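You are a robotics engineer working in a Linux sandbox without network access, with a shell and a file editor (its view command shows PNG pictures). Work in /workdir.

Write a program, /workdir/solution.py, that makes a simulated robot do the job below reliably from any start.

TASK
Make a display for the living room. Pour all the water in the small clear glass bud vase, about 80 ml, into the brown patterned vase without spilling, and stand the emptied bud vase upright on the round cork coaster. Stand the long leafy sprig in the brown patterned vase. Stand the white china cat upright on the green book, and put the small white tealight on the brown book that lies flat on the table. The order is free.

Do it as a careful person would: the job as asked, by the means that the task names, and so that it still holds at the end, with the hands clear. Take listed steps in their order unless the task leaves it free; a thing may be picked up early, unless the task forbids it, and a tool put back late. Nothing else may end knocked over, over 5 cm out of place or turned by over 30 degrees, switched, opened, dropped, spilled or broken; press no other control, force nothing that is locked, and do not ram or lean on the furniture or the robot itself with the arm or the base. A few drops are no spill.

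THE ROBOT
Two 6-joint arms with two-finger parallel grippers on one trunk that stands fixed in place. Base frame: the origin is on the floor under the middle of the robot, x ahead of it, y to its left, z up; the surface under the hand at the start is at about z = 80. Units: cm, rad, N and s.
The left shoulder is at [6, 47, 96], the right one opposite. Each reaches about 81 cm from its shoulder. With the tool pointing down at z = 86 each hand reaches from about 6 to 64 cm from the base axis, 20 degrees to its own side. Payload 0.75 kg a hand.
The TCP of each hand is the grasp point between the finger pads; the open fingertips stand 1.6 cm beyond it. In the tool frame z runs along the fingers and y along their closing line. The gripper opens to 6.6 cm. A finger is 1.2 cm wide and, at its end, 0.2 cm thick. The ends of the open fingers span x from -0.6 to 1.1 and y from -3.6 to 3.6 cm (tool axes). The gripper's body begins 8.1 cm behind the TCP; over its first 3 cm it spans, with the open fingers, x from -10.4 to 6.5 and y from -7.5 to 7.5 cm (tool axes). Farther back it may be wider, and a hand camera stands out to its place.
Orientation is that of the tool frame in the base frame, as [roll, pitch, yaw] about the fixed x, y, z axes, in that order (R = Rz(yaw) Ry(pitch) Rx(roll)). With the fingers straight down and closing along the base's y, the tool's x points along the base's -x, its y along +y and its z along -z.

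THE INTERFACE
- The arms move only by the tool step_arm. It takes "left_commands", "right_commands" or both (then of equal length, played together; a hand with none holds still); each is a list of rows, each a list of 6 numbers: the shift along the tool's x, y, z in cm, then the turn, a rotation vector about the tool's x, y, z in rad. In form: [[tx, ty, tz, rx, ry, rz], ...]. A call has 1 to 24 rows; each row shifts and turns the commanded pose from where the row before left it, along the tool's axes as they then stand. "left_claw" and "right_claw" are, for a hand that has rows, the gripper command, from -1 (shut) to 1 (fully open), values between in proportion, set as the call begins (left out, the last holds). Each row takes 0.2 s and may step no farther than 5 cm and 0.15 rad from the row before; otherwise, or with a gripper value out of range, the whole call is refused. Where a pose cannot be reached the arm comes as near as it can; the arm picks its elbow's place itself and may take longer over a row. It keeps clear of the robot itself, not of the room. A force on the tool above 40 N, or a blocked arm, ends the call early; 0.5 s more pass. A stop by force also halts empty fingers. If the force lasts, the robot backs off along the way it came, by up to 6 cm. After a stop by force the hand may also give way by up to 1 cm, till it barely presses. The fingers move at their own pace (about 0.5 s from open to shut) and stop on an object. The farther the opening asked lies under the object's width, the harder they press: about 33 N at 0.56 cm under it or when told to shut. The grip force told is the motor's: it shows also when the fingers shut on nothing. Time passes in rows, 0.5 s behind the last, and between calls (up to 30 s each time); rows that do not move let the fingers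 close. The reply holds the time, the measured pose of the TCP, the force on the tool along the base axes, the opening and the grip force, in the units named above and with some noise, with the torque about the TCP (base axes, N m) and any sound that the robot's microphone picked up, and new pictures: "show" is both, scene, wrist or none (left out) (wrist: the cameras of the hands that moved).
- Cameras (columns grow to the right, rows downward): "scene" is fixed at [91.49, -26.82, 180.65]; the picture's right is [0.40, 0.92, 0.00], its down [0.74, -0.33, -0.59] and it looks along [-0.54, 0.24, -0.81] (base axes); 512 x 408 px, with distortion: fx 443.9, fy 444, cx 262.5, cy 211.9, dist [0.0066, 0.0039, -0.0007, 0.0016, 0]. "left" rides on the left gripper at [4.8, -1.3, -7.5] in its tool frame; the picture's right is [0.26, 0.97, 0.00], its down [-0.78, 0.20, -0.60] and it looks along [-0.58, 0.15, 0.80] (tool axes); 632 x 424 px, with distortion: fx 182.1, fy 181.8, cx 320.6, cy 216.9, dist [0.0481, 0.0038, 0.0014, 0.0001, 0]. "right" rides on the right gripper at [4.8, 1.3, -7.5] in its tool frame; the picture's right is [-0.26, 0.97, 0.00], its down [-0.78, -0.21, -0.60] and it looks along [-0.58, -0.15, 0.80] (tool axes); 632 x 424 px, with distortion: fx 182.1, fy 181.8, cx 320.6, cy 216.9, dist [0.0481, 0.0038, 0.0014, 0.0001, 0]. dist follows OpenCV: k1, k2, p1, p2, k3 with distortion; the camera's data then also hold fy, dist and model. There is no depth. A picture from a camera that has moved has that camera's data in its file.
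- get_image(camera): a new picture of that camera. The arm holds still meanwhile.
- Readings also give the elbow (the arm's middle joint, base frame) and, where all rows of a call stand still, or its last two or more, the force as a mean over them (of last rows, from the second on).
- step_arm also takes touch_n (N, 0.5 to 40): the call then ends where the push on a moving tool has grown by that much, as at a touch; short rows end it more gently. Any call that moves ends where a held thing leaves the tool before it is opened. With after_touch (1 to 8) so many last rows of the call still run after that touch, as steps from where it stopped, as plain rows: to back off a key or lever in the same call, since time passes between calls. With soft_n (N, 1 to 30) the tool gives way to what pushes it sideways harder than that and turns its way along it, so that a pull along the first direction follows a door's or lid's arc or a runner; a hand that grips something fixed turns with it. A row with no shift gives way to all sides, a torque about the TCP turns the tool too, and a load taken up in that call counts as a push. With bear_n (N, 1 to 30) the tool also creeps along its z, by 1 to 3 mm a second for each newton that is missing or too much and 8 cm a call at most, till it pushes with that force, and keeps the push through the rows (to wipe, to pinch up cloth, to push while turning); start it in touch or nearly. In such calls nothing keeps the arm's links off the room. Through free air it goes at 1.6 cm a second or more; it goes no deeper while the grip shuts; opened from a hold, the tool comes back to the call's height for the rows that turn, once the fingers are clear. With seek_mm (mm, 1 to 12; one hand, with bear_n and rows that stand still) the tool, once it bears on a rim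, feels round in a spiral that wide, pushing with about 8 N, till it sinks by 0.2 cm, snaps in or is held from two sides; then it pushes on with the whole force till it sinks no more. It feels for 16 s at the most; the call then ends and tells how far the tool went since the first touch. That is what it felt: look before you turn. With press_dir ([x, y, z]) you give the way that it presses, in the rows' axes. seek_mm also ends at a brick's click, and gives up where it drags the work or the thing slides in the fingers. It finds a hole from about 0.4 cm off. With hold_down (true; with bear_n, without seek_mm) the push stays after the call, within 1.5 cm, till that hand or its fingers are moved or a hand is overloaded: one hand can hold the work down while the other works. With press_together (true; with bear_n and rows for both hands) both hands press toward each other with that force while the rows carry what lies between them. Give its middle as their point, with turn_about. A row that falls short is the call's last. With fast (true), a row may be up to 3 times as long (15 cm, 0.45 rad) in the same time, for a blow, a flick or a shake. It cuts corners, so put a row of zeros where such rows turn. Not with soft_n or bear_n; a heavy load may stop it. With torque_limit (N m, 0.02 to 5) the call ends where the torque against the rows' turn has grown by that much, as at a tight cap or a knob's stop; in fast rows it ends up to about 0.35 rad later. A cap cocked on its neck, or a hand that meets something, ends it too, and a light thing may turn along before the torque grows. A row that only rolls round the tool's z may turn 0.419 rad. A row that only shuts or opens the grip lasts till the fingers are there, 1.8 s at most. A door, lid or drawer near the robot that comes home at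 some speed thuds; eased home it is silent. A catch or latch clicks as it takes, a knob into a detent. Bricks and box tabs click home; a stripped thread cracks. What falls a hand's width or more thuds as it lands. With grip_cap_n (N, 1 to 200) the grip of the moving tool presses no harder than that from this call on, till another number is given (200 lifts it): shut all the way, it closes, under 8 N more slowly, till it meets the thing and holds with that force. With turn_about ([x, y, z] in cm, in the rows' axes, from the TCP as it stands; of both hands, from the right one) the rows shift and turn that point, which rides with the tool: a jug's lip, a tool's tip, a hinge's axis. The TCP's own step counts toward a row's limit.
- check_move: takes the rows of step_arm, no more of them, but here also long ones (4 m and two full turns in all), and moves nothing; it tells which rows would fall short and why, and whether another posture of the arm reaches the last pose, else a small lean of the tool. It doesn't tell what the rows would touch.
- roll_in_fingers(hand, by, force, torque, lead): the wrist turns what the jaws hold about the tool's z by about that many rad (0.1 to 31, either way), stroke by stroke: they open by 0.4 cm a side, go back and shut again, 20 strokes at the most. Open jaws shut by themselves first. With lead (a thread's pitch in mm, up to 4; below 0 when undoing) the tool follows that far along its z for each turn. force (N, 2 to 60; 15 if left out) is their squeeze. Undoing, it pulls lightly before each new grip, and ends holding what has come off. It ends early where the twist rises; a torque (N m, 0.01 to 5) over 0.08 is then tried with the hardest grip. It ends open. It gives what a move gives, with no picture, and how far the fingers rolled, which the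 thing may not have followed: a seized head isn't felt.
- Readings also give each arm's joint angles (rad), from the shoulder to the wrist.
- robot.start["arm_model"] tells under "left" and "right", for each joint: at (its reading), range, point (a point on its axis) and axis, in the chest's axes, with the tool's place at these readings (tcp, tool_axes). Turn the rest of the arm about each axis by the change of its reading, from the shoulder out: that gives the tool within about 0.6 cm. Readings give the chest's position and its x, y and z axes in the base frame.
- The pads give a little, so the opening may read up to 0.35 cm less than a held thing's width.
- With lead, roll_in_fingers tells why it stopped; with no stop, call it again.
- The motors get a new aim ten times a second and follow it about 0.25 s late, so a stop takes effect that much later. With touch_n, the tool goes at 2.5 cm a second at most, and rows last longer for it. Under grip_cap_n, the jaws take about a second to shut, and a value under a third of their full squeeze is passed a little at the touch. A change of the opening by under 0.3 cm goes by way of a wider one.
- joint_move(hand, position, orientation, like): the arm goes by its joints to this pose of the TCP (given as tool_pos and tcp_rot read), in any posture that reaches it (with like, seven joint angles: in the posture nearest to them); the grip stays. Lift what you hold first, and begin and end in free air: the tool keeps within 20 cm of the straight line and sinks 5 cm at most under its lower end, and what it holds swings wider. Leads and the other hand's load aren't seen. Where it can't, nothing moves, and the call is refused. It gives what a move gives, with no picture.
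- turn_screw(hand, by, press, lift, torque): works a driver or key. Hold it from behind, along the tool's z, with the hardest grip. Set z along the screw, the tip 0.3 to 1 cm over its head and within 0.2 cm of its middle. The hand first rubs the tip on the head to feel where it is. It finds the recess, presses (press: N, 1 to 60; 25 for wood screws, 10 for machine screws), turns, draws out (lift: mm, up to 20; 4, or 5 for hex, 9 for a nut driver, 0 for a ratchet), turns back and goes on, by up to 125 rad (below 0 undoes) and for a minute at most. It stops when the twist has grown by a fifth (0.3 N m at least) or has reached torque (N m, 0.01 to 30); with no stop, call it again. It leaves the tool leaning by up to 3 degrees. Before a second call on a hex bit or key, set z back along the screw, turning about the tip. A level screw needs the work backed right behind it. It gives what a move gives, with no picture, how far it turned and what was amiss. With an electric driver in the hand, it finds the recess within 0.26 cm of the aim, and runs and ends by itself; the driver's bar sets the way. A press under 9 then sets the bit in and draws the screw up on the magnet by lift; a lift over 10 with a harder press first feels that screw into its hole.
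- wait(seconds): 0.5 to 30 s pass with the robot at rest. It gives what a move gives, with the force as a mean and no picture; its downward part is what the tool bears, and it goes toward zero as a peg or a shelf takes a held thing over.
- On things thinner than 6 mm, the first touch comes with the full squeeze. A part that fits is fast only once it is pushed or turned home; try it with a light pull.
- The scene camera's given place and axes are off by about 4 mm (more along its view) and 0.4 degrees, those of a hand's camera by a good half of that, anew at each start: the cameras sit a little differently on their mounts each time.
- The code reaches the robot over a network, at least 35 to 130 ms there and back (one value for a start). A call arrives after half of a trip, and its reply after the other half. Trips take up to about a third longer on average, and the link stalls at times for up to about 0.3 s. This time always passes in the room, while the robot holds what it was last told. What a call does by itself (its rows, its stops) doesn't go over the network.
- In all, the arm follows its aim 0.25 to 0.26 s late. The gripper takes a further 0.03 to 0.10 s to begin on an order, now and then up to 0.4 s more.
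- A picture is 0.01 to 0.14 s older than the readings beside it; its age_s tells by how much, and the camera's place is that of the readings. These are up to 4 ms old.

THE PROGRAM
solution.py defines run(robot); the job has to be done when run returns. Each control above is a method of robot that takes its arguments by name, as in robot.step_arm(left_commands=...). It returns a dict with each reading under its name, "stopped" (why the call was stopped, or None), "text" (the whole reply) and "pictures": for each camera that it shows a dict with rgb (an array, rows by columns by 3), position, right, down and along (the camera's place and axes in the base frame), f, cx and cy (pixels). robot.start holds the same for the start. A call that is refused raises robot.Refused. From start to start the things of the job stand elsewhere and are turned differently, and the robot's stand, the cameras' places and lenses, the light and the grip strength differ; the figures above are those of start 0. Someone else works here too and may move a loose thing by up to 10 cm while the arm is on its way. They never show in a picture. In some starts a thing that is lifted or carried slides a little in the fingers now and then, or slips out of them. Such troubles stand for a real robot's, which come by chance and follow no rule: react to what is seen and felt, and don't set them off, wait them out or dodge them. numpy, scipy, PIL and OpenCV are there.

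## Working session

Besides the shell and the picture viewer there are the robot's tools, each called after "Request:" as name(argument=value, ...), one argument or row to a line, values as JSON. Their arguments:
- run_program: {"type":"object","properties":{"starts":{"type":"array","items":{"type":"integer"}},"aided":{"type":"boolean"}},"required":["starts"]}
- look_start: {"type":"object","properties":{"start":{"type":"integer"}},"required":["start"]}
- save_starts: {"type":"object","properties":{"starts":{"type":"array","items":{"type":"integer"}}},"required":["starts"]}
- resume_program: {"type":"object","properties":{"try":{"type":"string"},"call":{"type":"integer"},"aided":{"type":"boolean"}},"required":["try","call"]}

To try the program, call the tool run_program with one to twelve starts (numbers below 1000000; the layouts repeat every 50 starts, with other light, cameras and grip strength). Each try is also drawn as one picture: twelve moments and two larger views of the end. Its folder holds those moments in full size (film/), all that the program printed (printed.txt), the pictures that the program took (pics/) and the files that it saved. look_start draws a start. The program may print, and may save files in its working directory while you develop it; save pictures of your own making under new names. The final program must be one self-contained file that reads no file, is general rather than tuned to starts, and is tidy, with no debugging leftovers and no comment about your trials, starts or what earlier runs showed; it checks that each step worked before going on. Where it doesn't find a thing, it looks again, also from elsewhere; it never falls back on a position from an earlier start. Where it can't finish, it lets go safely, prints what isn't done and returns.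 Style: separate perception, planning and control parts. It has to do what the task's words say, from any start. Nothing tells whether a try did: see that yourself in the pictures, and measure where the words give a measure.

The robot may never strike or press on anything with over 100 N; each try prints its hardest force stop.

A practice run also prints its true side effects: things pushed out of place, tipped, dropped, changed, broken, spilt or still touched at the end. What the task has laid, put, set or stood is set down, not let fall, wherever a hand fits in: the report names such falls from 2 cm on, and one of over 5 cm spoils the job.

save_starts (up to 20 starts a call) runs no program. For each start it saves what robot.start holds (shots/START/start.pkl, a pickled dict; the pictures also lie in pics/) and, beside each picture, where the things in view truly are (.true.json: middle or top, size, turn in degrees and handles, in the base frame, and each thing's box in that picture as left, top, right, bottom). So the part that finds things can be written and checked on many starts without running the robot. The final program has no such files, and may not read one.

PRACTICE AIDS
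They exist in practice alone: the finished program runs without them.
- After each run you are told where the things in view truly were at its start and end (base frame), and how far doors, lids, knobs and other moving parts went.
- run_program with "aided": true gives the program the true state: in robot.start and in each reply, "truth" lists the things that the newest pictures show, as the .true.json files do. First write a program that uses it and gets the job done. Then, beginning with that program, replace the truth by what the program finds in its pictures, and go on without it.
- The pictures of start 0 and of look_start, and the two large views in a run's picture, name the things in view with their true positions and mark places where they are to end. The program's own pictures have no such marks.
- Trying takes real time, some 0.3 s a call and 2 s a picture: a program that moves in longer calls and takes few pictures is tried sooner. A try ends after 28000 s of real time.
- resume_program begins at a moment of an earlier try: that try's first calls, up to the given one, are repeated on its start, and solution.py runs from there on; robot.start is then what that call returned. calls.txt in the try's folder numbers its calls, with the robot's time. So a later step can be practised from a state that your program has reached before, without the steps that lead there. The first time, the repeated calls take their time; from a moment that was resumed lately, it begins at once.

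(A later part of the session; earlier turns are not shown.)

```bash
cd /workdir; ls; ls dev; wc -l src/*; cat dev/mk.sh; diff -r src src_old7
```

```text
__pycache__
dev
final_v1.py
pics
runs
shots
solution.py
src
src_old1
src_old2
src_old3
src_old4
src_old5
src_old6
src_old7
start0
tools_truth.py
view
ba.py
base_dev.py
c1.py
c10.py
c2.py
c3.py
c4.py
c5.py
c6.py
c7.py
c8.py
c9.py
cache.json
cache.py
cal5_3.pkl
cal5_9.pkl
camlib.py
cat1.py
cat2.py
catdata.pkl
cl.py
cov.py
cr.py
data.py
devjob.py
dv.py
ed.py
exp1.py
exp2.py
exp3.py
exp4.py
exp5.py
exp6.py
exp7.py
exp_rise.py
f1.py
f2.py
fake.py
fdbg.py
fr1.py
fs.py
fuzz.py
g1.py
g2.py
h1.py
h2.py
harness.py
kin.py
l1.py
l2.py
l3.py
l4.py
lib.py
logs.py
lv.py
mk.sh
mkcache.py
mos.py
mv.py
p1.py
p2.py
p3.py
p4.py
p5.py
p6.py
pp.py
pq.py
pq2.py
pq3.py
pq4.py
pq5.py
pq6.py
pq7.py
pts0.pkl
pts2.pkl
pts3.pkl
pts5.pkl
pv.py
q1.py
q2.py
q3.py
q4.py
q5.py
q6.py
ref0.pkl
ref2.pkl
ref3.pkl
ref5.pkl
ref9.pkl
reg.py
reg0.pkl
reg2.pkl
reg3.pkl
reg5.pkl
regb0.pkl
regb2.pkl
regb3.pkl
regb5.pkl
resume.py
rk.py
s1.py
s2.py
s3.py
sc.py
show.py
sol_exp3.py
t1.py
t2.py
t3.py
t4.py
t5.py
t6.py
t7.py
t8.py
th0.pkl
th2.pkl
th3.pkl
th5.pkl
tp.py
tr.py
trb0.pkl
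trb2.pkl
trb3.pkl
trb5.pkl
trb9.pkl
trk0.pkl
trk2.pkl
trk3.pkl
trk5.pkl
trk9.pkl
v1.py
v2.py
v3.py
v4.py
w1.py
   173 src/a_geometry.py
   128 src/a_things.py
   267 src/b_camera.py
   338 src/c_finding.py
   201 src/c_world.py
   231 src/d_planning.py
   388 src/d_plans.py
   188 src/e_control.py
   491 src/f_job.py
  2405 total
#!/bin/bash
cd /workdir; cat $(LC_ALL=C ls src/*.py) "$@" > solution.py; python3 -m py_compile solution.py
diff -r src/d_plans.py src_old7/d_plans.py
33,35c33,34
<     """Tool poses drawn away from a grasp: upward from the cat, the tealight and the lying sprig, else backward."""
<     upward = name in ("cat", "tealight") or (name == "sprig" and tools.position[..., 2].max() < TABLE + 8)
<     return tools.shifted(distance * UP) if upward else tools.backed(distance)
---
>     """Tool poses drawn away from a grasp: upward from the cat and the tealight, else backward."""
>     return tools.shifted(distance * UP) if name in ("cat", "tealight") else tools.backed(distance)
39c38,43
<     """Tool poses with the grasped thing off the table, even if a toppled one swings down."""
---
>     """Tool poses with the grasped thing off the table, even if a toppled one swings down.
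> 
>     From the sprig, which lies far out, they are also drawn back.
>     """
>     if name == "sprig":
>         return tools.backed(4.0).shifted(1.5 * UP)
255c259
<                         for side in sides if side not in self.world.loads for bend in BENDS)
---
>                         for side in sides for bend in BENDS)
280c284,286
<         """Put the load back as near to its place as may be: the sprig as it lay, any other thing upright."""
---
>         """Put the load back: the sprig as it lay, any other thing upright and as near to its place as may be."""
>         if load.name == "sprig":
>             return self.placement(side, load, bend, load.origin[None])
283,286c289
<             if load.name == "sprig":
<                 plan = self.placement(side, load, bend, standing(shifts) * load.origin, norm(shifts))
<             else:
<                 plan = self.stand_on(side, load, bend, anchor(load.name, load.origin) + shifts, norm(shifts))
---
>             plan = self.stand_on(side, load, bend, anchor(load.name, load.origin) + shifts, norm(shifts))
diff -r src/f_job.py src_old7/f_job.py
148,150c148,149
<         side = self.world.holder(name)
<         if side is not None:
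<             return side if name != "sprig" or self.plan(side, use) is not None else self.hand_over(side, use)
---
>         if self.world.holder(name):
>             return self.world.holder(name)
164,166d162
<     def plan(self, side, use):
<         return use(self.planner, side, self.world.loads[side], bend_of(self.arms[side].joints))
< 
256c252
<             plan = self.make_room(side, lambda: self.plan(side, use))
---
>             plan = self.make_room(side, lambda: use(self.planner, side, load, bend_of(self.arms[side].joints)))
```

```bash
cd /workdir; cat src/f_job.py
```

```text
# =====================================================================================
# Control: the job
# =====================================================================================

# Poses of the right hand, mirrored for the left: x, distance from the middle, z, pitch, roll and yaw.
PARK = (22, 36, 120, 55, 0, 10)
SURVEY = [(50, 19, 108, 85, -100, 30), (26, 44, 114, 30, -110, 60), (25, 38, 107, 55, -20, -10),
          (48, 48, 112, 40, 120, 60), (32, 0, 118, 30, 140, 60), (43, -4, 109, 25, 120, 40),
          (29, 12, 112, 20, 140, -60), (27, -1, 113, 45, 30, -70)]
SECOND_SURVEY = [(44, 30, 110, 75, 90, 20), (36, 12, 112, 60, -60, 0), (30, 24, 110, 40, 0, 30),
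                 (42, 5, 114, 55, 70, 10)]
CAMERAS = ("scene",) + SIDES
TRIES = 5
SEARCHES = 2


class Job:
    """Carries out the steps of the display, checking each and trying again where one fails."""

    def __init__(self, robot):
        self.rig = Rig(robot)
        self.arms = self.rig.arms
        self.world = World(self.rig.calibration)
        self.planner = Planner(self.arms, self.world)
        self.poured = self.spilt = False
        self.searches = dict.fromkeys(FOUND, SEARCHES)

    # ---- moving and looking ----

    def go(self, side, goal):
        """Move through free air to some joint angles."""
        arm, load = self.arms[side], self.world.loads.get(side)
        if travel(arm.chain, arm.joints, goal) < 0.8 and load is None:
            return
        path = self.planner.transit(side, goal)
        if path is None:
            raise Trouble(f"there is no clear way for the {side} arm")
        arm.follow(path, 22 if load is None else 10)
        self.check_grip(side)

    def check_grip(self, side):
        load = self.world.loads.get(side)
        if load is not None and not self.holds(side, load.name):
            raise Trouble(f"the {load.name} has slipped out of the fingers")

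    def holds(self, side, name):
        low, high = HANDLING[name].widths
        return low < self.arms[side].opening < high

    def park(self, sides=SIDES):
        """Draw the empty ones of these hands back."""
        for side in sides:
            if side not in self.world.loads:
                self.open_hand(side, FULL_OPENING)
                self.go(side, self.planner.posture(side, *PARK))

    def open_hand(self, side, opening):
        if abs(self.arms[side].opening - opening) > 0.3:
            self.arms[side].grip(opening)

    def watch(self, side, target, distance=38.0, pitch=0.8, yaw=0.0):
        """Aim an empty hand's camera at a target; tell whether that could be done."""
        plan = None if side in self.world.loads else self.planner.viewpoint(side, target, distance, pitch, yaw)
        if plan is None or self.planner.transit(side, plan.start) is None:
            return False
        self.go(side, plan.start)
        return True

    def make_room(self, side, make_plan):
        """A plan that an arm has a clear way to, with the other hand drawn back if that takes it; else None."""
        for crowded in (False, True):
            if crowded:
                self.park([OTHER[side]])
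            plan = make_plan()
            if plan is not None and self.planner.transit(plan.side, plan.start) is not None:
                return plan
        return None

    def look(self):
        return [self.rig.look(camera) for camera in CAMERAS]

    def observe(self, *focus):
        """Take new pictures; tell by how far any thing is off from where it was believed to be."""
        shift = self.world.observe(self.look(), focus)
        return np.inf if self.world.missing.intersection(focus) else shift

    def survey(self):
        """Photograph the table from many sides, calibrate arms and cameras on that, and find the things."""
        self.park()
        views = self.look()
        for poses in (SURVEY, SECOND_SURVEY):
            for side in SIDES:
                for pose in poses:
                    try:
                        self.go(side, self.planner.posture(side, *pose))
                    except Interrupted:
                        continue
                    views.append(self.rig.look(side))
                self.park()
            if self.rig.calibration.fit(views):
                self.world.learn(views)
                return
        raise Trouble("the pictures of the table do not agree with each other")

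    def find(self, name):
        """Make sure that a resting thing's place is known, looking from more and more places if it is missing."""
        world = self.world
        if world.holder(name) or (name in world.things and name not in world.missing):
            return
        targets = [(np.array([45.0, y, TABLE]), np.inf) for y in (0.0, -25.0, 25.0)]
        if name in world.things:
            if world.search(name, self.look(), NEARBY):
                return
            targets.insert(0, (world.things[name].place(surface(name)).mean(0), 1.5 * NEARBY))
        for side in SIDES:
            if side not in world.loads:
                self.back_off(side)
        views = []
        for target, reach in targets if self.searches[name] else []:
            for side in SIDES:
                for yaw in (-0.5, 0.5):
                    if self.watch(side, target, 30.0, 1.0, yaw):
                        views.append(self.rig.look(side))
                self.park()
            if world.search(name, views + self.look(), reach):
                return
        self.searches[name] = max(0, self.searches[name] - 1)
        raise Trouble(f"the {name} is nowhere to be seen")

    def back_off(self, side):
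        """Take a low hand straight back and up, as far as it has room."""
        arm = self.arms[side]
        if arm.pose.position[2] > TABLE + 25:
            return
        space = self.planner.space(side, arm.opening, self.world.loads.get(side), ("table",))
        goals = [arm.pose.backed(back).shifted(up * UP) for back, up in ((5, 7), (0, 7), (6, 2), (3, 3), (0, 3))]
        paths = [tool_line(arm.chain, arm.joints, goal) for goal in goals]
        paths = [path for path in paths if path is not None]
        if paths:
            arm.follow(max(paths, key=lambda path: np.minimum(space.clearance(path[2::3]), 1.5).mean()), 8)

    # ---- picking up and setting down ----

    def take(self, name, use):
        """Get a thing into a hand that can `use` it, with the other hand's help if need be; tell which hand."""
        side = self.world.holder(name)
        if side is not None:
            return side if name != "sprig" or self.plan(side, use) is not None else self.hand_over(side, use)
        for _ in range(4):
            self.find(name)
            if self.planner.grasp(name, use, GRASPS[name]) is not None:
                return self.pick(name, use, GRASPS[name])
            if name != "sprig":
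                self.set_down(self.pick(name, Planner.to_middle, GRASPS[name]), Planner.to_middle)
            elif self.planner.grasp(name, Planner.offer, stem_end_grasps) is not None:
                return self.hand_over(self.pick(name, Planner.offer, stem_end_grasps), use)
            else:
                self.rake()
            self.park()
        raise Trouble(f"the {name} could not be brought within reach")

    def plan(self, side, use):
        return use(self.planner, side, self.world.loads[side], bend_of(self.arms[side].joints))

    def hand_over(self, helper, use):
        """Pass the sprig, held at its end, to the other hand; tell which that is."""
        self.park()
        self.line_up(helper, Planner.offer, ["sprig"], np.inf)
        return self.pick("sprig", use, offered_stem_grasps, [OTHER[helper]])

    def rake(self):
        """Draw the stem of a sprig that lies too far out nearer, with the tips of the shut fingers."""
        arm = self.choose_arm("sprig", Planner.raking, rake_poses)
        grasp = self.approach(arm, "sprig", Planner.raking, rake_poses, 0.0)
        tool = self.tool_for(grasp).shifted(-0.5 * UP)
        arm.slide(tool.shifted(2.0 * UP), 4)
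        arm.slide(tool, 3)
        arm.slide(raked(arm.chain, self.world.things["sprig"], tool), 4)
        arm.slide(lifted("sprig", self.world.things["sprig"], arm.pose))
        self.observe("sprig")

    def choose_arm(self, name, use, grasps, sides=SIDES):
        """The arm that has the best grasp on a thing; the other one is set to watch it."""
        plan = self.planner.grasp(name, use, grasps, sides)
        if plan is None:
            raise Trouble(f"no grasp on the {name} is within reach")
        self.watch(OTHER[plan.side], self.tool_for(plan.choice).position)
        return self.arms[plan.side]

    def tool_for(self, grasp):
        return self.world.pose_of(grasp.name, self.rig.joints) * grasp.pose.inverse()

    def approach(self, arm, name, use, grasps, opening):
        """Bring a hand to where a grasp starts, following the thing if it moves meanwhile; give that grasp."""
        for _ in range(5):
            self.find(name)
            plan = self.make_room(arm.side, lambda: self.planner.grasp(name, use, grasps, [arm.side]))
            if plan is None:
                raise Trouble(f"no grasp on the {name} is within reach")
            self.open_hand(arm.side, opening)
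            self.go(arm.side, plan.start)
            if self.observe(name) <= 1.2:
                return plan.choice
        raise Trouble(f"the pictures of the {name} do not settle")

    def pick(self, name, use, grasps, sides=SIDES):
        """Grasp and lift a thing, trying again if the fingers miss it; tell which hand holds it."""
        arm, offered = self.choose_arm(name, use, grasps, sides), self.world.holder(name) is not None
        opening = HANDLING[name].opening + 2.0 * offered
        for misses in range(3):
            grasp = self.approach(arm, name, use, grasps, opening)
            if self.reach_for(arm, grasp, 0.4 * (1 + misses) if name == "sprig" and not offered else 0.0):
                self.lift(arm, grasp)
                return arm.side
            self.open_hand(arm.side, opening)
            arm.slide(withdrawn(name, arm.pose, HANDLING[name].standoff))
            self.observe(name)
        raise Trouble(f"the {name} could not be grasped")

    def reach_for(self, arm, grasp, press):
        """Put the fingers round a thing and, if it is still there, shut them; tell whether they hold it."""
        arm.slide(withdrawn(grasp.name, self.tool_for(grasp), 1.3))
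        arm.settle()
        if self.observe(grasp.name) > 1.0:
            return False
        arm.slide(self.tool_for(grasp).shifted(-press * UP), 3)
        arm.grip(0, rows=6)
        return self.holds(arm.side, grasp.name)

    def lift(self, arm, load):
        """Take a grasped thing off what it rests on, or out of the other hand."""
        world, name = self.world, load.name
        helper = world.holder(name)
        pose = arm.pose.inverse() * world.pose_of(name, self.rig.joints)
        centred = replace(pose, position=pose.position + (load.pose.position - pose.position) * [0, 1, 0])
        origin = world.things.pop(name) if helper is None else world.loads[helper].origin
        world.loads[arm.side] = Load(name, load.pose if name == "sprig" else centred, origin)
        arm.payload = HANDLING[name].mass
        if helper is None:
            arm.slide(lifted(name, origin, arm.pose), 4)
        else:
            self.let_go(helper)
            self.park()
        self.check_grip(arm.side)
        if toppled(name, origin):
            self.observe(name)

    def line_up(self, side, use, focus, tolerance):
        """Carry the load to where its `use` starts, again and again until new pictures show no change."""
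        load = self.world.loads[side]
        for count in range(6):
            for name in focus:
                self.find(name)
            plan = self.make_room(side, lambda: self.plan(side, use))
            if plan is None:
                raise Trouble(f"the {side} hand cannot go on with the {load.name} as it holds it")
            self.go(side, plan.start)
            if self.observe(*focus) <= tolerance:
                return plan
            if load.name in self.world.missing:
                foot = self.world.pose_of(load.name, self.rig.joints).position
                self.watch(OTHER[side], foot + 2 * UP, 28.0, 0.55, 0.5 * (-1)**count)
        raise Trouble(f"the pictures of the {' and the '.join(focus)} do not settle")

    def set_down(self, side, use, *support):
        """Lower the load onto where it is to rest, with a last look just above that, and let it go."""
        arm, load = self.arms[side], self.world.loads[side]
        for _ in range(2):
            rest = self.line_up(side, use, [load.name, *support], 1.5).choice
            arm.slide((rest * load.pose.inverse()).shifted(0.8 * UP), 4)
            arm.settle()
            if self.observe(load.name, *support) < 1.2:
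                break
        arm.slide((rest * load.pose.inverse()).shifted(-0.3 * UP), 2)
        self.check_grip(side)
        self.world.things[load.name] = rest
        self.let_go(side)
        self.observe(load.name)

    def let_go(self, side):
        """Open the fingers gently and draw them away."""
        arm, name = self.arms[side], self.world.loads.pop(side).name
        arm.payload = 0.0
        arm.grip(arm.opening + 0.6)
        arm.grip(max(HANDLING[name].opening, 3.0))
        for distance in (9.0 if name == "sprig" else 7.0, 6.0):
            path = tool_line(arm.chain, arm.wanted, withdrawn(name, arm.pose, distance).shifted(0.5 * UP))
            if path is not None:
                arm.follow(path, 6)
                return
        self.back_off(side)

    # ---- the steps ----

    def move(self, name):
        """Put a thing on the book or coaster where it belongs, unless it is found there."""
        self.find(GOALS[name])
        self.find(name)
        if not self.world.at_goal(name):
            self.set_down(self.take(name, Planner.to_goal), Planner.to_goal, GOALS[name])

    def stand_up(self, name):
        """Find a thing and, if it has fallen over, stand it on its foot again."""
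        self.find(name)
        if self.world.lies(name):
            self.spilt |= name == ("vase" if self.poured else "bud vase")
            self.world.planted &= name != "vase"
            self.set_down(self.pick(name, Planner.to_origin, GRASPS[name]), Planner.to_origin)
            self.park()
        if self.world.lies(name) or name in self.world.missing:
            raise Trouble(f"the {name} does not stand")

    def empty_bud_vase(self):
        if not self.poured:
            self.pour()
        self.move("bud vase")

    def pour(self):
        """Empty the bud vase into the vase; it stays in the hand."""
        self.stand_up("vase")
        self.stand_up("bud vase")
        side, focus = self.take("bud vase", Planner.pour_and_place), ("bud vase", "vase")
        arm, drained = self.arms[side], 0
        for _ in range(4):
            self.watch(OTHER[side], self.world.top_of("vase"), 35.0, 0.55)
            drained += self.tip(arm, self.line_up(side, Planner.pour, focus, 1.0).choice)
            views = self.look()
            self.world.observe(views, focus)
            self.poured = drained > (self.world.water_line(views) > WATER_LINE)
            if self.poured:
                return
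        raise Trouble("the bud vase could not be lined up with the vase")

    def tip(self, arm, choice):
        """Tip the bud vase short of spilling, correct the aim, pour and right it; tell whether it was poured."""
        def joints():
            return self.planner.pour_joints(arm.side, self.world.loads[arm.side], bend_of(arm.joints), choice)[0]

        path = joints()
        if path is None:
            return False
        aiming, brink = np.searchsorted(POUR_TILTS, np.radians([61, 73]))
        try:
            arm.follow(path[:aiming + 1], 10)
            for _ in range(3):
                arm.settle()
                shift, corrected = self.observe("bud vase", "vase"), joints()
                if shift > 3.0 or corrected is None:
                    return False
                path = corrected
                if shift < 0.8:
                    break
                arm.follow(path[aiming - 1:aiming + 1], 4)
            arm.follow(path[aiming:brink + 1], 4)
            arm.settle()
            arm.follow(path[brink:], 2.5)
            self.rig.call("wait", seconds=5)
            self.check_grip(arm.side)
            return True
        finally:
            arm.retrace(path, 8)

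    def plant(self):
        """Stand the sprig in the vase."""
        self.stand_up("vase")
        side = self.take("sprig", Planner.insertion)
        for yaw in (0.0, -0.5, 0.5):
            self.watch(OTHER[side], self.world.top_of("vase") + 3 * UP, 35.0, 0.55, yaw)
            if self.insert(self.arms[side], self.line_up(side, Planner.insertion, ("sprig", "vase"), 0.7).choice):
                self.world.planted = True
                self.let_go(side)
                return
        raise Trouble("the sprig's stem does not go into the vase")

    def insert(self, arm, choice):
        """Lower the stem by stages, drawing it back if it is not seen going into the vase; tell whether it is in."""
        tools = insert_path(self.world.top_of("vase"), self.world.loads[arm.side].pose, *choice)
        path = tool_path(arm.chain, tools, bend_of(arm.joints))
        if path is None:
            return False
        above, entered, deep = (int(share * len(path)) for share in (0.12, 0.34, 0.62))
        arm.follow(path[:above + 1], 4)
        arm.settle()
        for stage, tolerance in ((path[above:entered + 1], 1.8), (path[entered:deep + 1], 3.0)):
            arm.follow(stage, 4)
            if self.observe("sprig") > tolerance or not self.world.stem_in_vase(self.rig.joints):
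                arm.retrace(path, 5)
                return False
        arm.follow(path[deep:], 5)
        self.check_grip(arm.side)
        return True

    def sprig_stands(self):
        """Look at the room above the vase, from more sides if need be; tell whether the leaves are there."""
        target, views = self.world.top_of("vase") + 8 * UP, [self.rig.look("scene")]
        for yaw in (0.0, -0.6, 0.6):
            views += [self.rig.look(side) for side in SIDES if self.watch(side, target, 38.0, 0.55, yaw)]
            self.park()
            if self.world.leaves_over_vase(views) > LEAVES_SEEN:
                return True
        return False

    # ---- the whole ----

    def review(self):
        """With the hands drawn back, check every thing and look for those that are not where they should be."""
        world = self.world
        self.park()
        self.observe()
        if world.planted and self.sprig_stands():
            world.things.pop("sprig", None)
            world.missing.discard("sprig")
        elif world.planted:
            world.missing.add("sprig")
            world.planted = not self.attempt(self.find, "sprig")
        for name in FOUND:
            if name in world.things and not (name == "sprig" and world.planted):
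                self.attempt(self.find, name)

    def recover(self):
        """After a trouble: put back what is still held, draw the hands away and find what was lost."""
        world = self.world
        for side, load in list(world.loads.items()):
            if self.holds(side, load.name):
                self.back_off(side)
                self.set_down(side, Planner.to_origin)
            else:
                world.drop(side, self.rig.joints)
                self.arms[side].payload = 0.0
                self.open_hand(side, HANDLING[load.name].opening)
        for side in SIDES:
            self.back_off(side)
        self.review()

    def attempt(self, action, *arguments):
        """Run an action; tell whether it came through without trouble."""
        try:
            action(*arguments)
            return True
        except Trouble as trouble:
            print(f"Trouble: {trouble}.")
            return False

    def undone(self):
        """The steps that are not done, by their description."""
        world = self.world
        steps = {"stand the cat on the green book": (world.at_goal("cat"), self.move, "cat"),
                 "put the tealight on the brown book": (world.at_goal("tealight"), self.move, "tealight"),
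                 "empty the bud vase into the vase and stand it on the coaster":
                     (self.poured and world.at_goal("bud vase"), self.empty_bud_vase),
                 "stand the sprig in the vase": (world.planted and not world.lies("vase"), self.plant)}
        return {text: step for text, (done, *step) in steps.items() if not done}

    def work(self):
        """Take the first step that is not done, till all are done and reviewed or have used up their tries."""
        tries, reviewed = dict.fromkeys(self.undone(), TRIES), True
        while True:
            text = next((text for text in self.undone() if tries[text]), None)
            if text is None and reviewed:
                return
            if text is None:
                step, reviewed = [self.review], True
            else:
                step, reviewed = self.undone()[text], False
                tries[text] -= 1
            if not (self.attempt(*step) and self.attempt(self.park)):
                any(self.attempt(self.recover) for _ in range(3))

    def finish(self):
        """Leave with empty hands: whatever is still held is lowered onto the table first."""
        for side, load in list(self.world.loads.items()):
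            arm = self.arms[side]
            lowest = (arm.pose * load.pose).place(surface(load.name))[:, 2].min()
            self.attempt(arm.slide, arm.pose.shifted((TABLE - lowest) * UP), 3)
            self.attempt(self.let_go, side)
        self.attempt(self.park)


def run(robot):
    job = Job(robot)
    if job.attempt(job.survey) or job.attempt(job.survey):
        job.attempt(job.work)
    job.finish()
    for text in job.undone():
        print(f"Not done: {text}.")
    if job.spilt:
        print("Not done: pour without spilling; the vase that held the water fell over.")
    for name in job.world.missing:
        print(f"Not seen at the end: the {name}.")
```

```bash
cd /workdir; cat src/a_things.py src/d_plans.py
```

```text
# =====================================================================================
# The things of the job: their shapes, each in its own axes with the origin under its middle
# =====================================================================================

def beads(*limbs):
    """Balls (x, y, z, radius) strung along limbs, each given by its two end balls and a count."""
    return np.concatenate([np.linspace(first, last, count) for first, last, count in limbs])


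def mirrored(balls):
    return np.concatenate([balls, balls * [-1, 1, 1, 1]])


# Round things: (height, radius) from the foot upward.
BUD = np.array([[0, 3.0], [0.5, 3.35], [2.5, 3.4], [4, 3.15], [5, 2.75], [6, 2.2], [7, 1.55], [8, 1.0],
                [9, 0.82], [13, 0.78], [14, 0.95], [15, 1.15]])
VASE = np.array([[0, 3.0], [2, 3.8], [4, 4.3], [6, 4.6], [8, 4.8], [10, 4.9], [12, 4.8], [14, 4.45],
                 [16, 3.9], [18, 3.2], [19, 2.6]])
TEALIGHT = np.array([[0, 1.9], [1.7, 1.9]])
COASTER = np.array([[0, 5.0], [0.6, 5.0]])
ROUND = {"bud vase": BUD, "vase": VASE, "tealight": TEALIGHT, "coaster": COASTER}
GLASS_WALL = 0.24
VASE_MOUTH = 2.25
VASE_DEPTH = 18.1
BOOK = np.array([21.0, 15.0, 2.4])
BOOKS = ("green book", "brown book")

CAT_HEAD = np.array([0.7, -0.25, 8.45])
CAT = np.concatenate([
    mirrored(beads(([0.45, 0.6, 5.3, 1.9], [1.1, 0.6, 3.9, 1.9], 2),
                   ([1.5, -0.55, 4.85, 0.9], [3.45, -1.2, 0.7, 0.7], 7),
                   ([1.9, 2.0, 2.9, 0.7], [2.8, 1.95, 0.55, 0.55], 4))),
    mirrored(beads(([0.2, 0, 0, 1.85], [0.2, 0, 0, 1.85], 1),
                   ([1.5, 0.25, 0.65, 0.8], [2.15, 0.3, 1.6, 0.3], 3))) + np.r_[CAT_HEAD, 0],
    beads(([0.05, -1.55, -0.35, 0.65], [0.1, -2.05, -0.65, 0.33], 2)) + np.r_[CAT_HEAD, 0]])

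# The sprig's origin is the cut end of its stem; z runs toward its tip and x across its leaves.
STEM_RADIUS = 0.25
STEM_HEIGHT = 0.35
BARE_STEM = 19.5
SPRIG_LENGTH = 36.0
LEAVES = np.array([[0.3, 0, 19.5], [1.4, 0, 19.7], [2.7, 0, 20.8], [3.5, 0, 23.6], [2.7, 0, 26.5], [2.3, 0, 29.5],
                   [1.5, 0, 35.6], [-0.2, 0, 33.6], [-1.8, 0, 34.2], [-2.3, 0, 30.5], [-2.7, 0, 27.3],
                   [-3.3, 0, 24.6], [-2.2, 0, 21.8], [-0.3, 0, 21.0]])


@dataclass(frozen=True)
class Pose:
    """Where a thing or a tool is: its origin, and its axes as the columns of a matrix."""

    position: np.ndarray
    axes: np.ndarray

    def __mul__(self, other):
        """`other`, which is given in these axes. Either may hold many poses."""
        return Pose(self.position + (self.axes @ other.position[..., None])[..., 0], self.axes @ other.axes)

    def __getitem__(self, index):
        return Pose(self.position[index], self.axes[index])

    def __iter__(self):
        return iter((self.position, self.axes))

    def inverse(self):
        back = np.swapaxes(self.axes, -1, -2)
        return Pose(-(back @ self.position[..., None])[..., 0], back)

    def place(self, points):
        return self.position[..., None, :] + np.atleast_2d(points) @ np.swapaxes(self.axes, -1, -2)

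    def shifted(self, shift):
        return Pose(self.position + shift, self.axes)

    def backed(self, distance):
        return Pose(self.position - distance * self.axes[..., 2], self.axes)


def standing(position, yaw=0.0):
    position, yaw = np.broadcast_arrays(np.asarray(position, float), np.asarray(yaw, float)[..., None])
    return Pose(position, turn(2, yaw[..., 0]))


def apart(name, a, b):
    """How far any part of a thing lies from itself in two poses, leaving aside a round thing's turn."""
    points = [0 * UP, ROUND[name][-1, 0] * UP] if name in ROUND else surface(name)
    return norm(a.place(points) - b.place(points)).max()


def rings(profile, count=10):
    """Points round a profile of (height, radius)."""
    around = heading(np.linspace(0, 2 * np.pi, count, endpoint=False))
    return (profile[:, None, 1:] * around + profile[:, None, :1] * UP).reshape(-1, 3)


def box_points(box, spacing=np.inf):
    """Points on the surface of a box; its corners if no spacing is given."""
    ticks = [np.linspace(low, high, 2 + int((high - low) / spacing)) for low, high in box]
    points = np.stack(combinations(*ticks), -1)
    return points[np.any((points == points.min(0)) | (points == points.max(0)), 1)]


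def surface(name):
    """Points on the outside of a thing, in its own axes."""
    if name in ROUND:
        return rings(ROUND[name])
    if name in BOOKS:
        return box_points(BOOK[:, None] * [[-0.5, 0.5], [-0.5, 0.5], [0, 1]])
    if name == "cat":
        balls = CAT[::2]
        return (balls[:, None, :3] + balls[:, None, 3:] * np.r_[np.eye(3), -np.eye(3)]).reshape(-1, 3)
    return np.concatenate([np.linspace(0, SPRIG_LENGTH, 16)[:, None] * UP, LEAVES])


def toppled(name, pose):
    """Whether a thing that ought to stand lies or leans."""
    return name != "sprig" and pose.axes[2, 2] < 0.97


def lying_poses(name):
    """The ways in which a thing can lie on its side, with its middle over the origin."""
    middle, poses = surface(name).mean(0), []
    for roll in [0.0] if name in ROUND else degrees(0, 360, 45):
        axes = turn(1, degrees(70, 111, 2)) @ turn(2, roll)
        heights = -((surface(name) - middle) @ axes[:, 2].T).min(0)
        poses.append(Pose(heights[:, None] * UP - axes @ middle, axes)[heights.argmin()])
    return poses


# =====================================================================================
# Planning: grasps, places, the pour and viewpoints
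# =====================================================================================

@dataclass(frozen=True)
class Handling:
    """How wide the fingers open for a thing, what they read when holding it, from how far they come, its kg."""

    opening: float
    widths: tuple
    standoff: float
    mass: float


HANDLING = {"cat": Handling(6.6, (3.3, 5.0), 5.0, 0.15), "tealight": Handling(6.0, (3.2, 4.1), 5.0, 0.02),
            "bud vase": Handling(5.0, (1.0, 2.5), 7.0, 0.16), "sprig": Handling(2.0, (0.08, 0.9), 4.0, 0.02),
            "vase": Handling(4.4, (0.12, 1.6), 6.0, 0.4)}
LIFT = 4.5
UNDER_LEAVES = BARE_STEM - 2.3
RAKE_GAP = 2.4
POUR_TILTS = degrees(0, 143, 2)
INSERT_STEPS = 45


def pinch(point, axes, pad=PAD):
    """Tool poses that bring a spot between the pads to a point."""
    return Pose(point - axes @ pad, axes)


def withdrawn(name, tools, distance):
    """Tool poses drawn away from a grasp: upward from the cat, the tealight and the lying sprig, else backward."""
    upward = name in ("cat", "tealight") or (name == "sprig" and tools.position[..., 2].max() < TABLE + 8)
    return tools.shifted(distance * UP) if upward else tools.backed(distance)


def lifted(name, thing, tools):
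    """Tool poses with the grasped thing off the table, even if a toppled one swings down."""
    hanging = norm(tools.position - thing.position) - (tools.position - anchor(name, thing))[..., 2]
    return tools.shifted(np.multiply.outer(LIFT + toppled(name, thing) * hanging, UP))


def grounded(tools, sprig, opening):
    """Tool poses lowered till a fingertip touches what the sprig lies on."""
    corners = np.concatenate([finger_section(1.6, opening, sign) for sign in (-1, 1)])
    return tools.shifted((sprig.position[2] - STEM_HEIGHT - tools.place(corners)[..., 2].min(1))[:, None] * UP)


def nearer(chain, sprig):
    """The level direction across the stem that leads toward the shoulder."""
    across = unit(np.cross(sprig.axes[:, 2], UP))
    return across * np.sign(across @ (chain.shoulder - sprig.position))


def raked(chain, sprig, tool, shares=1.0):
    """Tool poses on the way that swings the cut end of the sprig about its leaves, some 6 cm nearer."""
    lever = norm((tool.position - anchor("sprig", sprig))[:2]) / LEAVES[:, 2].mean()
    shifts = np.multiply.outer((RAKE_GAP + 6.0 * lever) * np.asarray(shares), nearer(chain, sprig))
    return Pose(tool.position + shifts, np.broadcast_to(tool.axes, shifts.shape + (3,)))


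def lying_grasps(thing, point):
    """On a spot of a toppled thing, with the jaws level; best leaning toward its top, so as to end up steep."""
    lean, flip = combinations(degrees(-15, 66, 5), [0, np.pi])
    axes = turn(2, bearing(-thing.axes[:, 2])) @ turn(1, np.pi - lean) @ turn(2, flip)
    return pinch(thing.place(point)[0], axes, PAD), (lean - 0.75)**2


def cat_grasps(chain, cat):
    """From above on the head, with the jaws on its front and back or on its sides."""
    if toppled("cat", cat):
        return lying_grasps(cat, CAT_HEAD)
    closing, lean = combinations(degrees(0, 360, 90), degrees(-50, 51, 10))
    axes = cat.axes @ turn(2, closing - np.pi / 2) @ turn(1, np.pi - lean)
    return pinch(cat.place(CAT_HEAD + [0, 0, 0.2])[0], axes, PAD * [1, 0, 0]), 0.6 * lean**2 + 0.2 * np.cos(closing)**2


def tealight_grasps(chain, tealight):
    yaw, pitch, roll = combinations(degrees(-90, 91, 10), degrees(35, 91, 5), [0, np.pi])
    axes = tool_axes(chain.outward(tealight.position) + yaw, pitch, roll)
    return pinch(tealight.position + 0.9 * UP, axes, [0.37, 0, 0.9]), np.pi / 2 - pitch + 0.3 * np.abs(yaw)


def bud_grasps(chain, bud):
    """From the side, low on the neck; a flat grasp keeps the hand farthest from the vase in the pour."""
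    if toppled("bud vase", bud):
        return lying_grasps(bud, 10.2 * UP)
    yaw, pitch = combinations(degrees(-70, 71, 10), degrees(15, 51, 5))
    axes = tool_axes(chain.outward(bud.position) + yaw, pitch)
    return pinch(bud.position + 10.2 * UP, axes, PAD * [1, 0, 0]), 4 * (pitch - pitch.min()) + 0.3 * np.abs(yaw)


def rim_grasps(chain, vase):
    """On the wall at either side of a toppled vase's mouth, with one finger inside."""
    side, pitch, flip = combinations([1, -1], degrees(10, 36, 5), [0, np.pi])
    down = bearing(-vase.axes[:, 2])
    wall = vase.place((VASE[-1, 0] - 1.3) * UP) + VASE[-1, 1] * heading(down + side * np.pi / 2)
    return pinch(wall, tool_axes(down + 0.2 * side, pitch, flip), PAD), 4 * (pitch - 0.3)**2


def stem_grasps(chain, sprig, distances=(UNDER_LEAVES,), leans=degrees(-10, 56, 5), tips=degrees(-20, 21, 5)):
    """At these distances from the stem's end, with the jaws level enough for both to come down beside it."""
    along, lean, tip, flip = combinations(distances, leans, tips, [0, np.pi])
    axes = turn(2, bearing(-sprig.axes[:, 2])) @ turn(0, tip) @ turn(1, np.pi - lean) @ turn(2, flip)
    tools = pinch(sprig.position + along[:, None] * sprig.axes[:, 2], axes, [0.37, 0, 1.4])
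    return grounded(tools, sprig, 2 * STEM_RADIUS), 10 * tip**2 + (lean - leans.mean())**2


def stem_end_grasps(chain, sprig):
    return stem_grasps(chain, sprig, (2.5, 4.5), degrees(-45, 21, 5), degrees(-15, 16, 5))


def rake_poses(chain, sprig):
    """With the tips of the shut fingers on the table just beyond the stem."""
    along, gap, yaw, pitch = combinations([2.0, 3.5, UNDER_LEAVES], [1.7, RAKE_GAP], degrees(-50, 51, 5),
                                          degrees(40, 81, 2.5))
    axes, inward = tool_axes(chain.outward(sprig.position) + yaw, pitch), nearer(chain, sprig)
    tools = pinch(sprig.place(along[:, None] * UP) - gap[:, None] * inward, axes, [0.37, 0, 1.6])
    slant = np.arctan2(-axes[..., 2] @ inward, -axes[:, 2, 2])
    return grounded(tools, sprig, 0.0), 2 * slant**2 + 0.5 * yaw**2 + 0.1 * along + 4 * (RAKE_GAP - gap)


def offered_stem_grasps(chain, sprig):
    """Just under the leaves of a sprig that the other hand holds out."""
    lean, tip, side, flip = combinations(degrees(0, 41, 10), degrees(-40, 41, 10), [0, np.pi], [0, np.pi])
    axes = sprig.axes @ turn(2, side + tip + np.pi / 2) @ turn(1, np.pi / 2 + lean) @ turn(2, flip)
    return pinch(sprig.place(UNDER_LEAVES * UP)[0], axes, [0.37, 0, 0.6]), 2 * tip**2 + lean**2


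GRASPS = {"cat": cat_grasps, "tealight": tealight_grasps, "bud vase": bud_grasps, "sprig": stem_grasps,
          "vase": rim_grasps}


def pour_path(mouth, held, tool_heading, way):
    """Tool poses that tip the bud vase through POUR_TILTS over a vase's mouth.

    It turns about the level line along `tool_heading`, to one side or the other.
    """
    tilt = POUR_TILTS[:, None]
    keys = np.array([[0, 11, 1.5], [30, 7, 2.8], [55, 2.6, 2.7], [64, 1.7, 2.2], [76, 1.0, 1.3], [90, 0.8, 0.9],
                     [142, 0.2, 0.8]])
    short, above = (np.interp(tilt, np.radians(keys[:, 0]), keys[:, k]) for k in (1, 2))
    axis = way * heading(np.array(tool_heading))
    toward = np.cross(axis, UP)
    upright = swing(held.axes[:, 2], UP)
    axes = from_rotvec(tilt * axis) @ turn(2, tool_heading - bearing(upright[:, 2])) @ upright
    lip = mouth + above * UP - short * toward - BUD[-1, 1] * (np.cos(tilt) * toward - np.sin(tilt) * UP)
    return pinch(lip, axes, held.place(BUD[-1, 0] * UP)[0])


def insert_path(mouth, held, tool_heading, lean):
    """Tool poses that lower the sprig's cut end down the middle of a vase, righting the sprig on the way."""
    depth = min(VASE_DEPTH - 0.4, held.inverse().place(PAD + [0, 0, 1])[0, 2] - 0.6)
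    below = np.linspace(-4.0, depth, INSERT_STEPS)
    tilt = np.minimum(lean, np.arctan2(0.9, np.maximum(below, 0)))
    forward = turn(2, tool_heading - bearing(held.axes[2]))
    axes = from_rotvec(-tilt[:, None] * heading(np.array(tool_heading + np.pi / 2))) @ forward
    return Pose(mouth - below[:, None] * UP, axes) * held.inverse()


@dataclass
class Plan:
    """The joint angles in free air from which an action starts, and what was chosen for it."""

    cost: float
    side: str
    start: np.ndarray
    choice: object = None


def supports(pose):
    """What a thing in this pose may rest on."""
    return ("table", *GOALS.values()) if pose.position[2] > TABLE + 0.5 else ("table",)


def cheapest(plans):
    return min((plan for plan in plans if plan is not None and np.isfinite(plan.cost)),
               key=lambda plan: plan.cost, default=None)


class Planner:
    """Chooses actions from what the world holds and from where the arms stand.

    A `use` is one of the methods that plan what a hand does with a load: given the side, the
    load and the bend of the wrist, it gives a plan or None. A planner that looks `ahead` takes
    it that the other arm will have made room.
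    """

    def __init__(self, arms, world, ahead=False):
        self.arms, self.world, self.ahead = arms, world, ahead

    def space(self, side, opening, load=None, touchable=(), floor=TABLE, other_joints=None):
        world, other = self.world, self.arms[OTHER[side]]
        obstacles = {name: obstacle(name, pose) for name, pose in world.things.items()
                     if load is None or name != load.name}
        obstacles["table"] = block((20, 130), (-100, 100), (0, floor if world.things else TABLE + VASE[-1, 0]))
        obstacles["far side"] = block((76, 130), (-100, 100), (0, 110))
        obstacles["stand"] = block((-20, 20), (-60, 60), (0, 83.5))
        obstacles["shoulder"] = Column(at_height(NOMINAL[side].shoulder, TABLE), [(0, 9), (12, 8), (20, 6)])
        if world.planted:
            obstacles["leaves"] = Column(world.top_of("vase"), [(0, 3), (3, 6), (SPRIG_LENGTH - VASE_DEPTH + 1, 7)])
        if other_joints is not None or not self.ahead:
            q = other.joints if other_joints is None else other_joints
            tool, reach = Pose(*other.chain.forward(q)), other.opening / 2
            boxes = arm_boxes(other.chain, q) + [(tool, ((-2, 2.5), (-reach - 2, reach + 2), (-8, 1.6)))]
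            obstacles["other arm"] = Group([Block(*box) for box in boxes], 1.0)
            if other.side in world.loads:
                held = world.loads[other.side]
                obstacles[held.name] = obstacle(held.name, tool * held.pose)
        points = () if load is None else load.pose.place(surface(load.name))
        return Space(self.arms[side].chain, obstacles, opening, points, touchable)

    def carrying(self, side, load, **options):
        return self.space(side, np.mean(HANDLING[load.name].widths), load, **options)

    def detour(self, side, q):
        return 0.015 * travel(self.arms[side].chain, self.arms[side].joints, np.nan_to_num(q))

    def transit(self, side, goal):
        """A joint path to a goal that stays above whatever small things may lie on the table."""
        arm, load = self.arms[side], self.world.loads.get(side)
        upright = None if load is None or load.name == "sprig" else load.pose.axes[:, 2]
        return plan_transit(self.space(side, arm.opening, load, floor=TABLE + BOOK[2]), arm.joints, goal, upright)

    def rate_grasps(self, side, bend, name, thing, grasps, **options):
        """The candidate grasps that the arm can reach, the best first, as plans that choose a load."""
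        handling = HANDLING[name]
        space = self.space(side, handling.opening, touchable=(name, *supports(thing)), **options)
        tools, costs = grasps(space.chain, thing)
        costs = costs + space.rate(tools, bend)[1]
        good = np.flatnonzero(np.isfinite(costs))
        if not len(good):
            return []
        starts, more = space.rate(withdrawn(name, tools[good], handling.standoff), bend, 1.0)
        more = more + space.rate(lifted(name, thing, tools[good]), bend, 1.0)[1]
        plans = [Plan(costs[k] + 0.3 * extra, side, start, Load(name, tools[k].inverse() * thing, thing))
                 for k, start, extra in zip(good, starts, more) if np.isfinite(extra)]
        return sorted(plans, key=lambda plan: plan.cost)

    def useful(self, plans, use, enough=4, most=50):
        """The best of some grasps, counting in what can be done with the load afterwards."""
        found, later = [], Planner(self.arms, self.world, ahead=True)
        for plan in plans[:most // 2] + plans[most // 2::1 + len(plans) // most * 2]:
            then = use(later, plan.side, plan.choice, bend_of(plan.start))
            if then is not None:
                found.append(replace(plan, cost=plan.cost + 0.7 * then.cost))
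                if len(found) == enough:
                    break
        return cheapest(found)

    def grasp(self, name, use, grasps, sides=SIDES):
        thing = self.world.pose_of(name, {side: arm.joints for side, arm in self.arms.items()})
        return cheapest(self.useful(self.rate_grasps(side, bend, name, thing, grasps), use)
                        for side in sides if side not in self.world.loads for bend in BENDS)

    def placement(self, side, load, bend, rests, costs=0.0):
        """Choose one of some poses in which the load could be set down; to right it, the wrist may bend over."""
        space = self.space(side, HANDLING[load.name].opening, load, supports(rests[0]))
        tools, plans = rests * load.pose.inverse(), []
        rise = max(3.0, TABLE + LIFT - rests.position[0, 2])
        for way in (bend, -bend) if toppled(load.name, load.origin) else (bend,):
            starts, above = space.rate(tools.shifted(rise * UP), way)
            leaving = space.chain.inverse(*withdrawn(load.name, tools, HANDLING[load.name].standoff), way)
            total = costs + space.rate(tools, way)[1] + 0.3 * above + self.detour(side, starts) + (way != bend)
            best = np.where(np.isfinite(leaving).all(1), total, np.inf).argmin()
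            plans.append(Plan(total[best], side, starts[best], rests[best]))
        return cheapest(plans)

    def stand_on(self, side, load, bend, feet, costs=0.0):
        """Choose on which of some feet to stand the load, and how to turn it."""
        feet, yaws = np.atleast_2d(feet), degrees(0, 360, 10)
        rests = standing(np.repeat(feet, len(yaws), 0), np.tile(yaws, len(feet)))
        return self.placement(side, load, bend, rests, np.repeat(costs, len(yaws)))

    def to_goal(self, side, load, bend):
        return self.stand_on(side, load, bend, self.world.top_of(GOALS[load.name]))

    def to_origin(self, side, load, bend):
        """Put the load back as near to its place as may be: the sprig as it lay, any other thing upright."""
        for reach in (0, 3, 6):
            shifts = level_grid((-reach, reach + 1), (-reach, reach + 1), 1.5, 0).reshape(-1, 3)
            if load.name == "sprig":
                plan = self.placement(side, load, bend, standing(shifts) * load.origin, norm(shifts))
            else:
                plan = self.stand_on(side, load, bend, anchor(load.name, load.origin) + shifts, norm(shifts))
            if plan is not None:
                return replace(plan, cost=plan.cost + reach)
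        return None

    def to_middle(self, side, load, bend):
        """Set the load down where the table is bare, both arms reach well and nothing stands close."""
        spots = self.world.bare
        gaps = {name: obstacle(name, pose).distance(spots + UP) for name, pose in self.world.things.items()
                if name != load.name}
        costs = (0.2 * np.max([norm(spots - chain.shoulder) for chain in NOMINAL.values()], 0)
                 + 0.3 * np.maximum(0, 8.5 - gaps.get("vase", np.inf)))
        costs = np.where((np.min(list(gaps.values()), 0) > 5) & (norm(spots - load.origin.position) > 6), costs, np.inf)
        best = np.argsort(costs)[:20]
        return self.stand_on(side, load, bend, spots[best], costs[best])

    def pour_joints(self, side, load, bend, choice):
        """The joint path of a pour, raised as far as the fingers need, and how well it clears everything; or None."""
        space, tools = self.carrying(side, load), pour_path(self.world.top_of("vase"), load.pose, *choice)
        rise = np.clip(1.0 - space.obstacles["vase"].distance(tools.place(space.tips)).min(), 0, 1.8)
        path = tool_path(space.chain, tools.shifted(rise * UP), bend)
        if path is None:
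            return None, 0.0
        clear = self.carrying(side, load, touchable=("vase",)).clearance(path[::3]).min()
        return (path if space.clearance(path[::3]).min() > 0.2 and clear > 0.6 else None), clear - rise

    def pour(self, side, load, bend):
        plans, outward = [], self.arms[side].chain.outward(self.world.top_of("vase"))
        for choice in zip(*combinations(outward + degrees(-70, 71, 3), [1, -1])):
            path, clear = self.pour_joints(side, load, bend, choice)
            if path is not None and leeway(path).min() > 0.04:
                steps = np.abs(np.diff(path, axis=0))
                cost = (max(0, 2.5 - clear)**2 + 0.1 * steps.sum() + 3 * steps.max()
                        + 4 * max(0, 0.28 - leeway(path).min()) + 5 * max(0, STRETCHED + 0.1 - path[:, 2].min()))
                plans.append(Plan(cost + 0.5 * self.detour(side, path[0]), side, path[0], choice))
        return cheapest(plans)

    def pour_and_place(self, side, load, bend):
        plan = self.pour(side, load, bend)
        if plan is None:
            return None
        then = self.to_goal(side, load, bend) if "coaster" in self.world.things else None
        return replace(plan, cost=plan.cost + (5.0 if then is None else then.cost))

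    def insertion(self, side, load, bend):
        mouth, space = self.world.top_of("vase"), self.carrying(side, load, touchable=("vase", "table"))
        plans = []
        for choice in zip(*combinations(space.chain.outward(mouth) + degrees(-75, 76, 15), degrees(0, 31, 10))):
            tools = insert_path(mouth, load.pose, *choice)
            path = tool_path(space.chain, tools, bend)
            if path is not None and tool_line(space.chain, path[-1], tools[-1].backed(6.0)) is not None:
                cost = space.rate(tools[::11], bend)[1].max() + 3 * max(0, STRETCHED - path[:, 2].min()) + choice[1]
                plans.append(Plan(cost + 0.5 * self.detour(side, path[0]), side, path[0], choice))
        return cheapest(plans)

    def offer(self, side, load, bend):
        """Hold the sprig out level, so that the other hand can take it and stand it in the vase."""
        x, y, z, yaw, roll = combinations([32, 39, 46], [2, 8, 14], [101, 106], degrees(-30, 31, 30),
                                          degrees(-40, 41, 20))
        axes = turn(2, INWARD[side] * np.pi / 2 + yaw) @ turn(1, np.pi / 2) @ turn(2, roll + np.pi / 2)
        if (load.origin.axes[2, 1] > 0) != (axes[:, 2, 1].mean() > 0):
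            axes = axes @ turn(2, np.pi)
        poses = Pose(np.c_[x, -INWARD[side] * y, z], axes)
        starts, costs = self.carrying(side, load).rate(poses * load.pose.inverse(), bend, 4.0)
        costs = costs + 0.3 * self.detour(side, starts)
        for k in np.argsort(costs)[:6]:
            if np.isfinite(costs[k]):
                take = cheapest(plan for way in BENDS for plan in self.rate_grasps(
                    OTHER[side], way, "sprig", poses[k], offered_stem_grasps, other_joints=starts[k]))
                if take is not None and take.cost < 3:
                    return Plan(costs[k] + take.cost, side, starts[k])
        return None

    def raking(self, side, load, bend):
        """Draw the fingertips over the table toward the shoulder, and the stem with them."""
        space, tool = self.space(side, 0.0, touchable=("table", "sprig")), load.origin * load.pose.inverse()
        path, costs = space.rate(raked(space.chain, load.origin, tool, np.linspace(0, 1, 5)), bend)
        return cheapest([Plan(costs.max() + 2 * max(0, STRETCHED - path[0, 2]), side, path[0])])

    def viewpoint(self, side, target, distance, pitch, yaw=0.0):
        """Joint angles that aim the hand's camera at a target, about from this distance and direction."""
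        arm = self.arms[side]
        far, down, turned = combinations(distance * np.array([0.8, 1, 1.2]), pitch + degrees(-20, 21, 10),
                                         yaw + degrees(-30, 31, 10))
        axes = tool_axes(arm.chain.outward(target) + turned, down)
        tools = pinch(target - far[:, None] * axes[..., 2], axes, HAND_CAMERA)
        wish = 3 * np.abs(far / distance - 1) + 2 * np.abs(down - pitch) + 2 * np.abs(turned - yaw)
        space = self.space(side, FULL_OPENING, floor=TABLE + BUD[-1, 0])
        plans = []
        for bend in BENDS:
            starts, costs = space.rate(tools, bend, 3.0)
            stretch = np.maximum(0, STRETCHED - np.nan_to_num(starts[:, 2]))
            costs = costs + wish + 0.3 * self.detour(side, starts) + 3 * stretch
            plans.append(Plan(costs.min(), side, starts[costs.argmin()]))
        return cheapest(plans)

    def posture(self, side, x, y, z, pitch, roll, yaw):
        """Joint angles for a pose that is mirrored between the arms; its angles are in degrees."""
        position, sign = np.array([x, -INWARD[side] * y, z], float), INWARD[side]
        pitch, roll, yaw = np.radians([pitch, sign * roll, sign * yaw])
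        axes = tool_axes(NOMINAL[side].outward(position) + yaw, pitch, roll)
        options = [NOMINAL[side].inverse(position, axes, bend) for bend in BENDS]
        return min(options, key=lambda q: np.nan_to_num(abs(q[3]), nan=np.inf))
```

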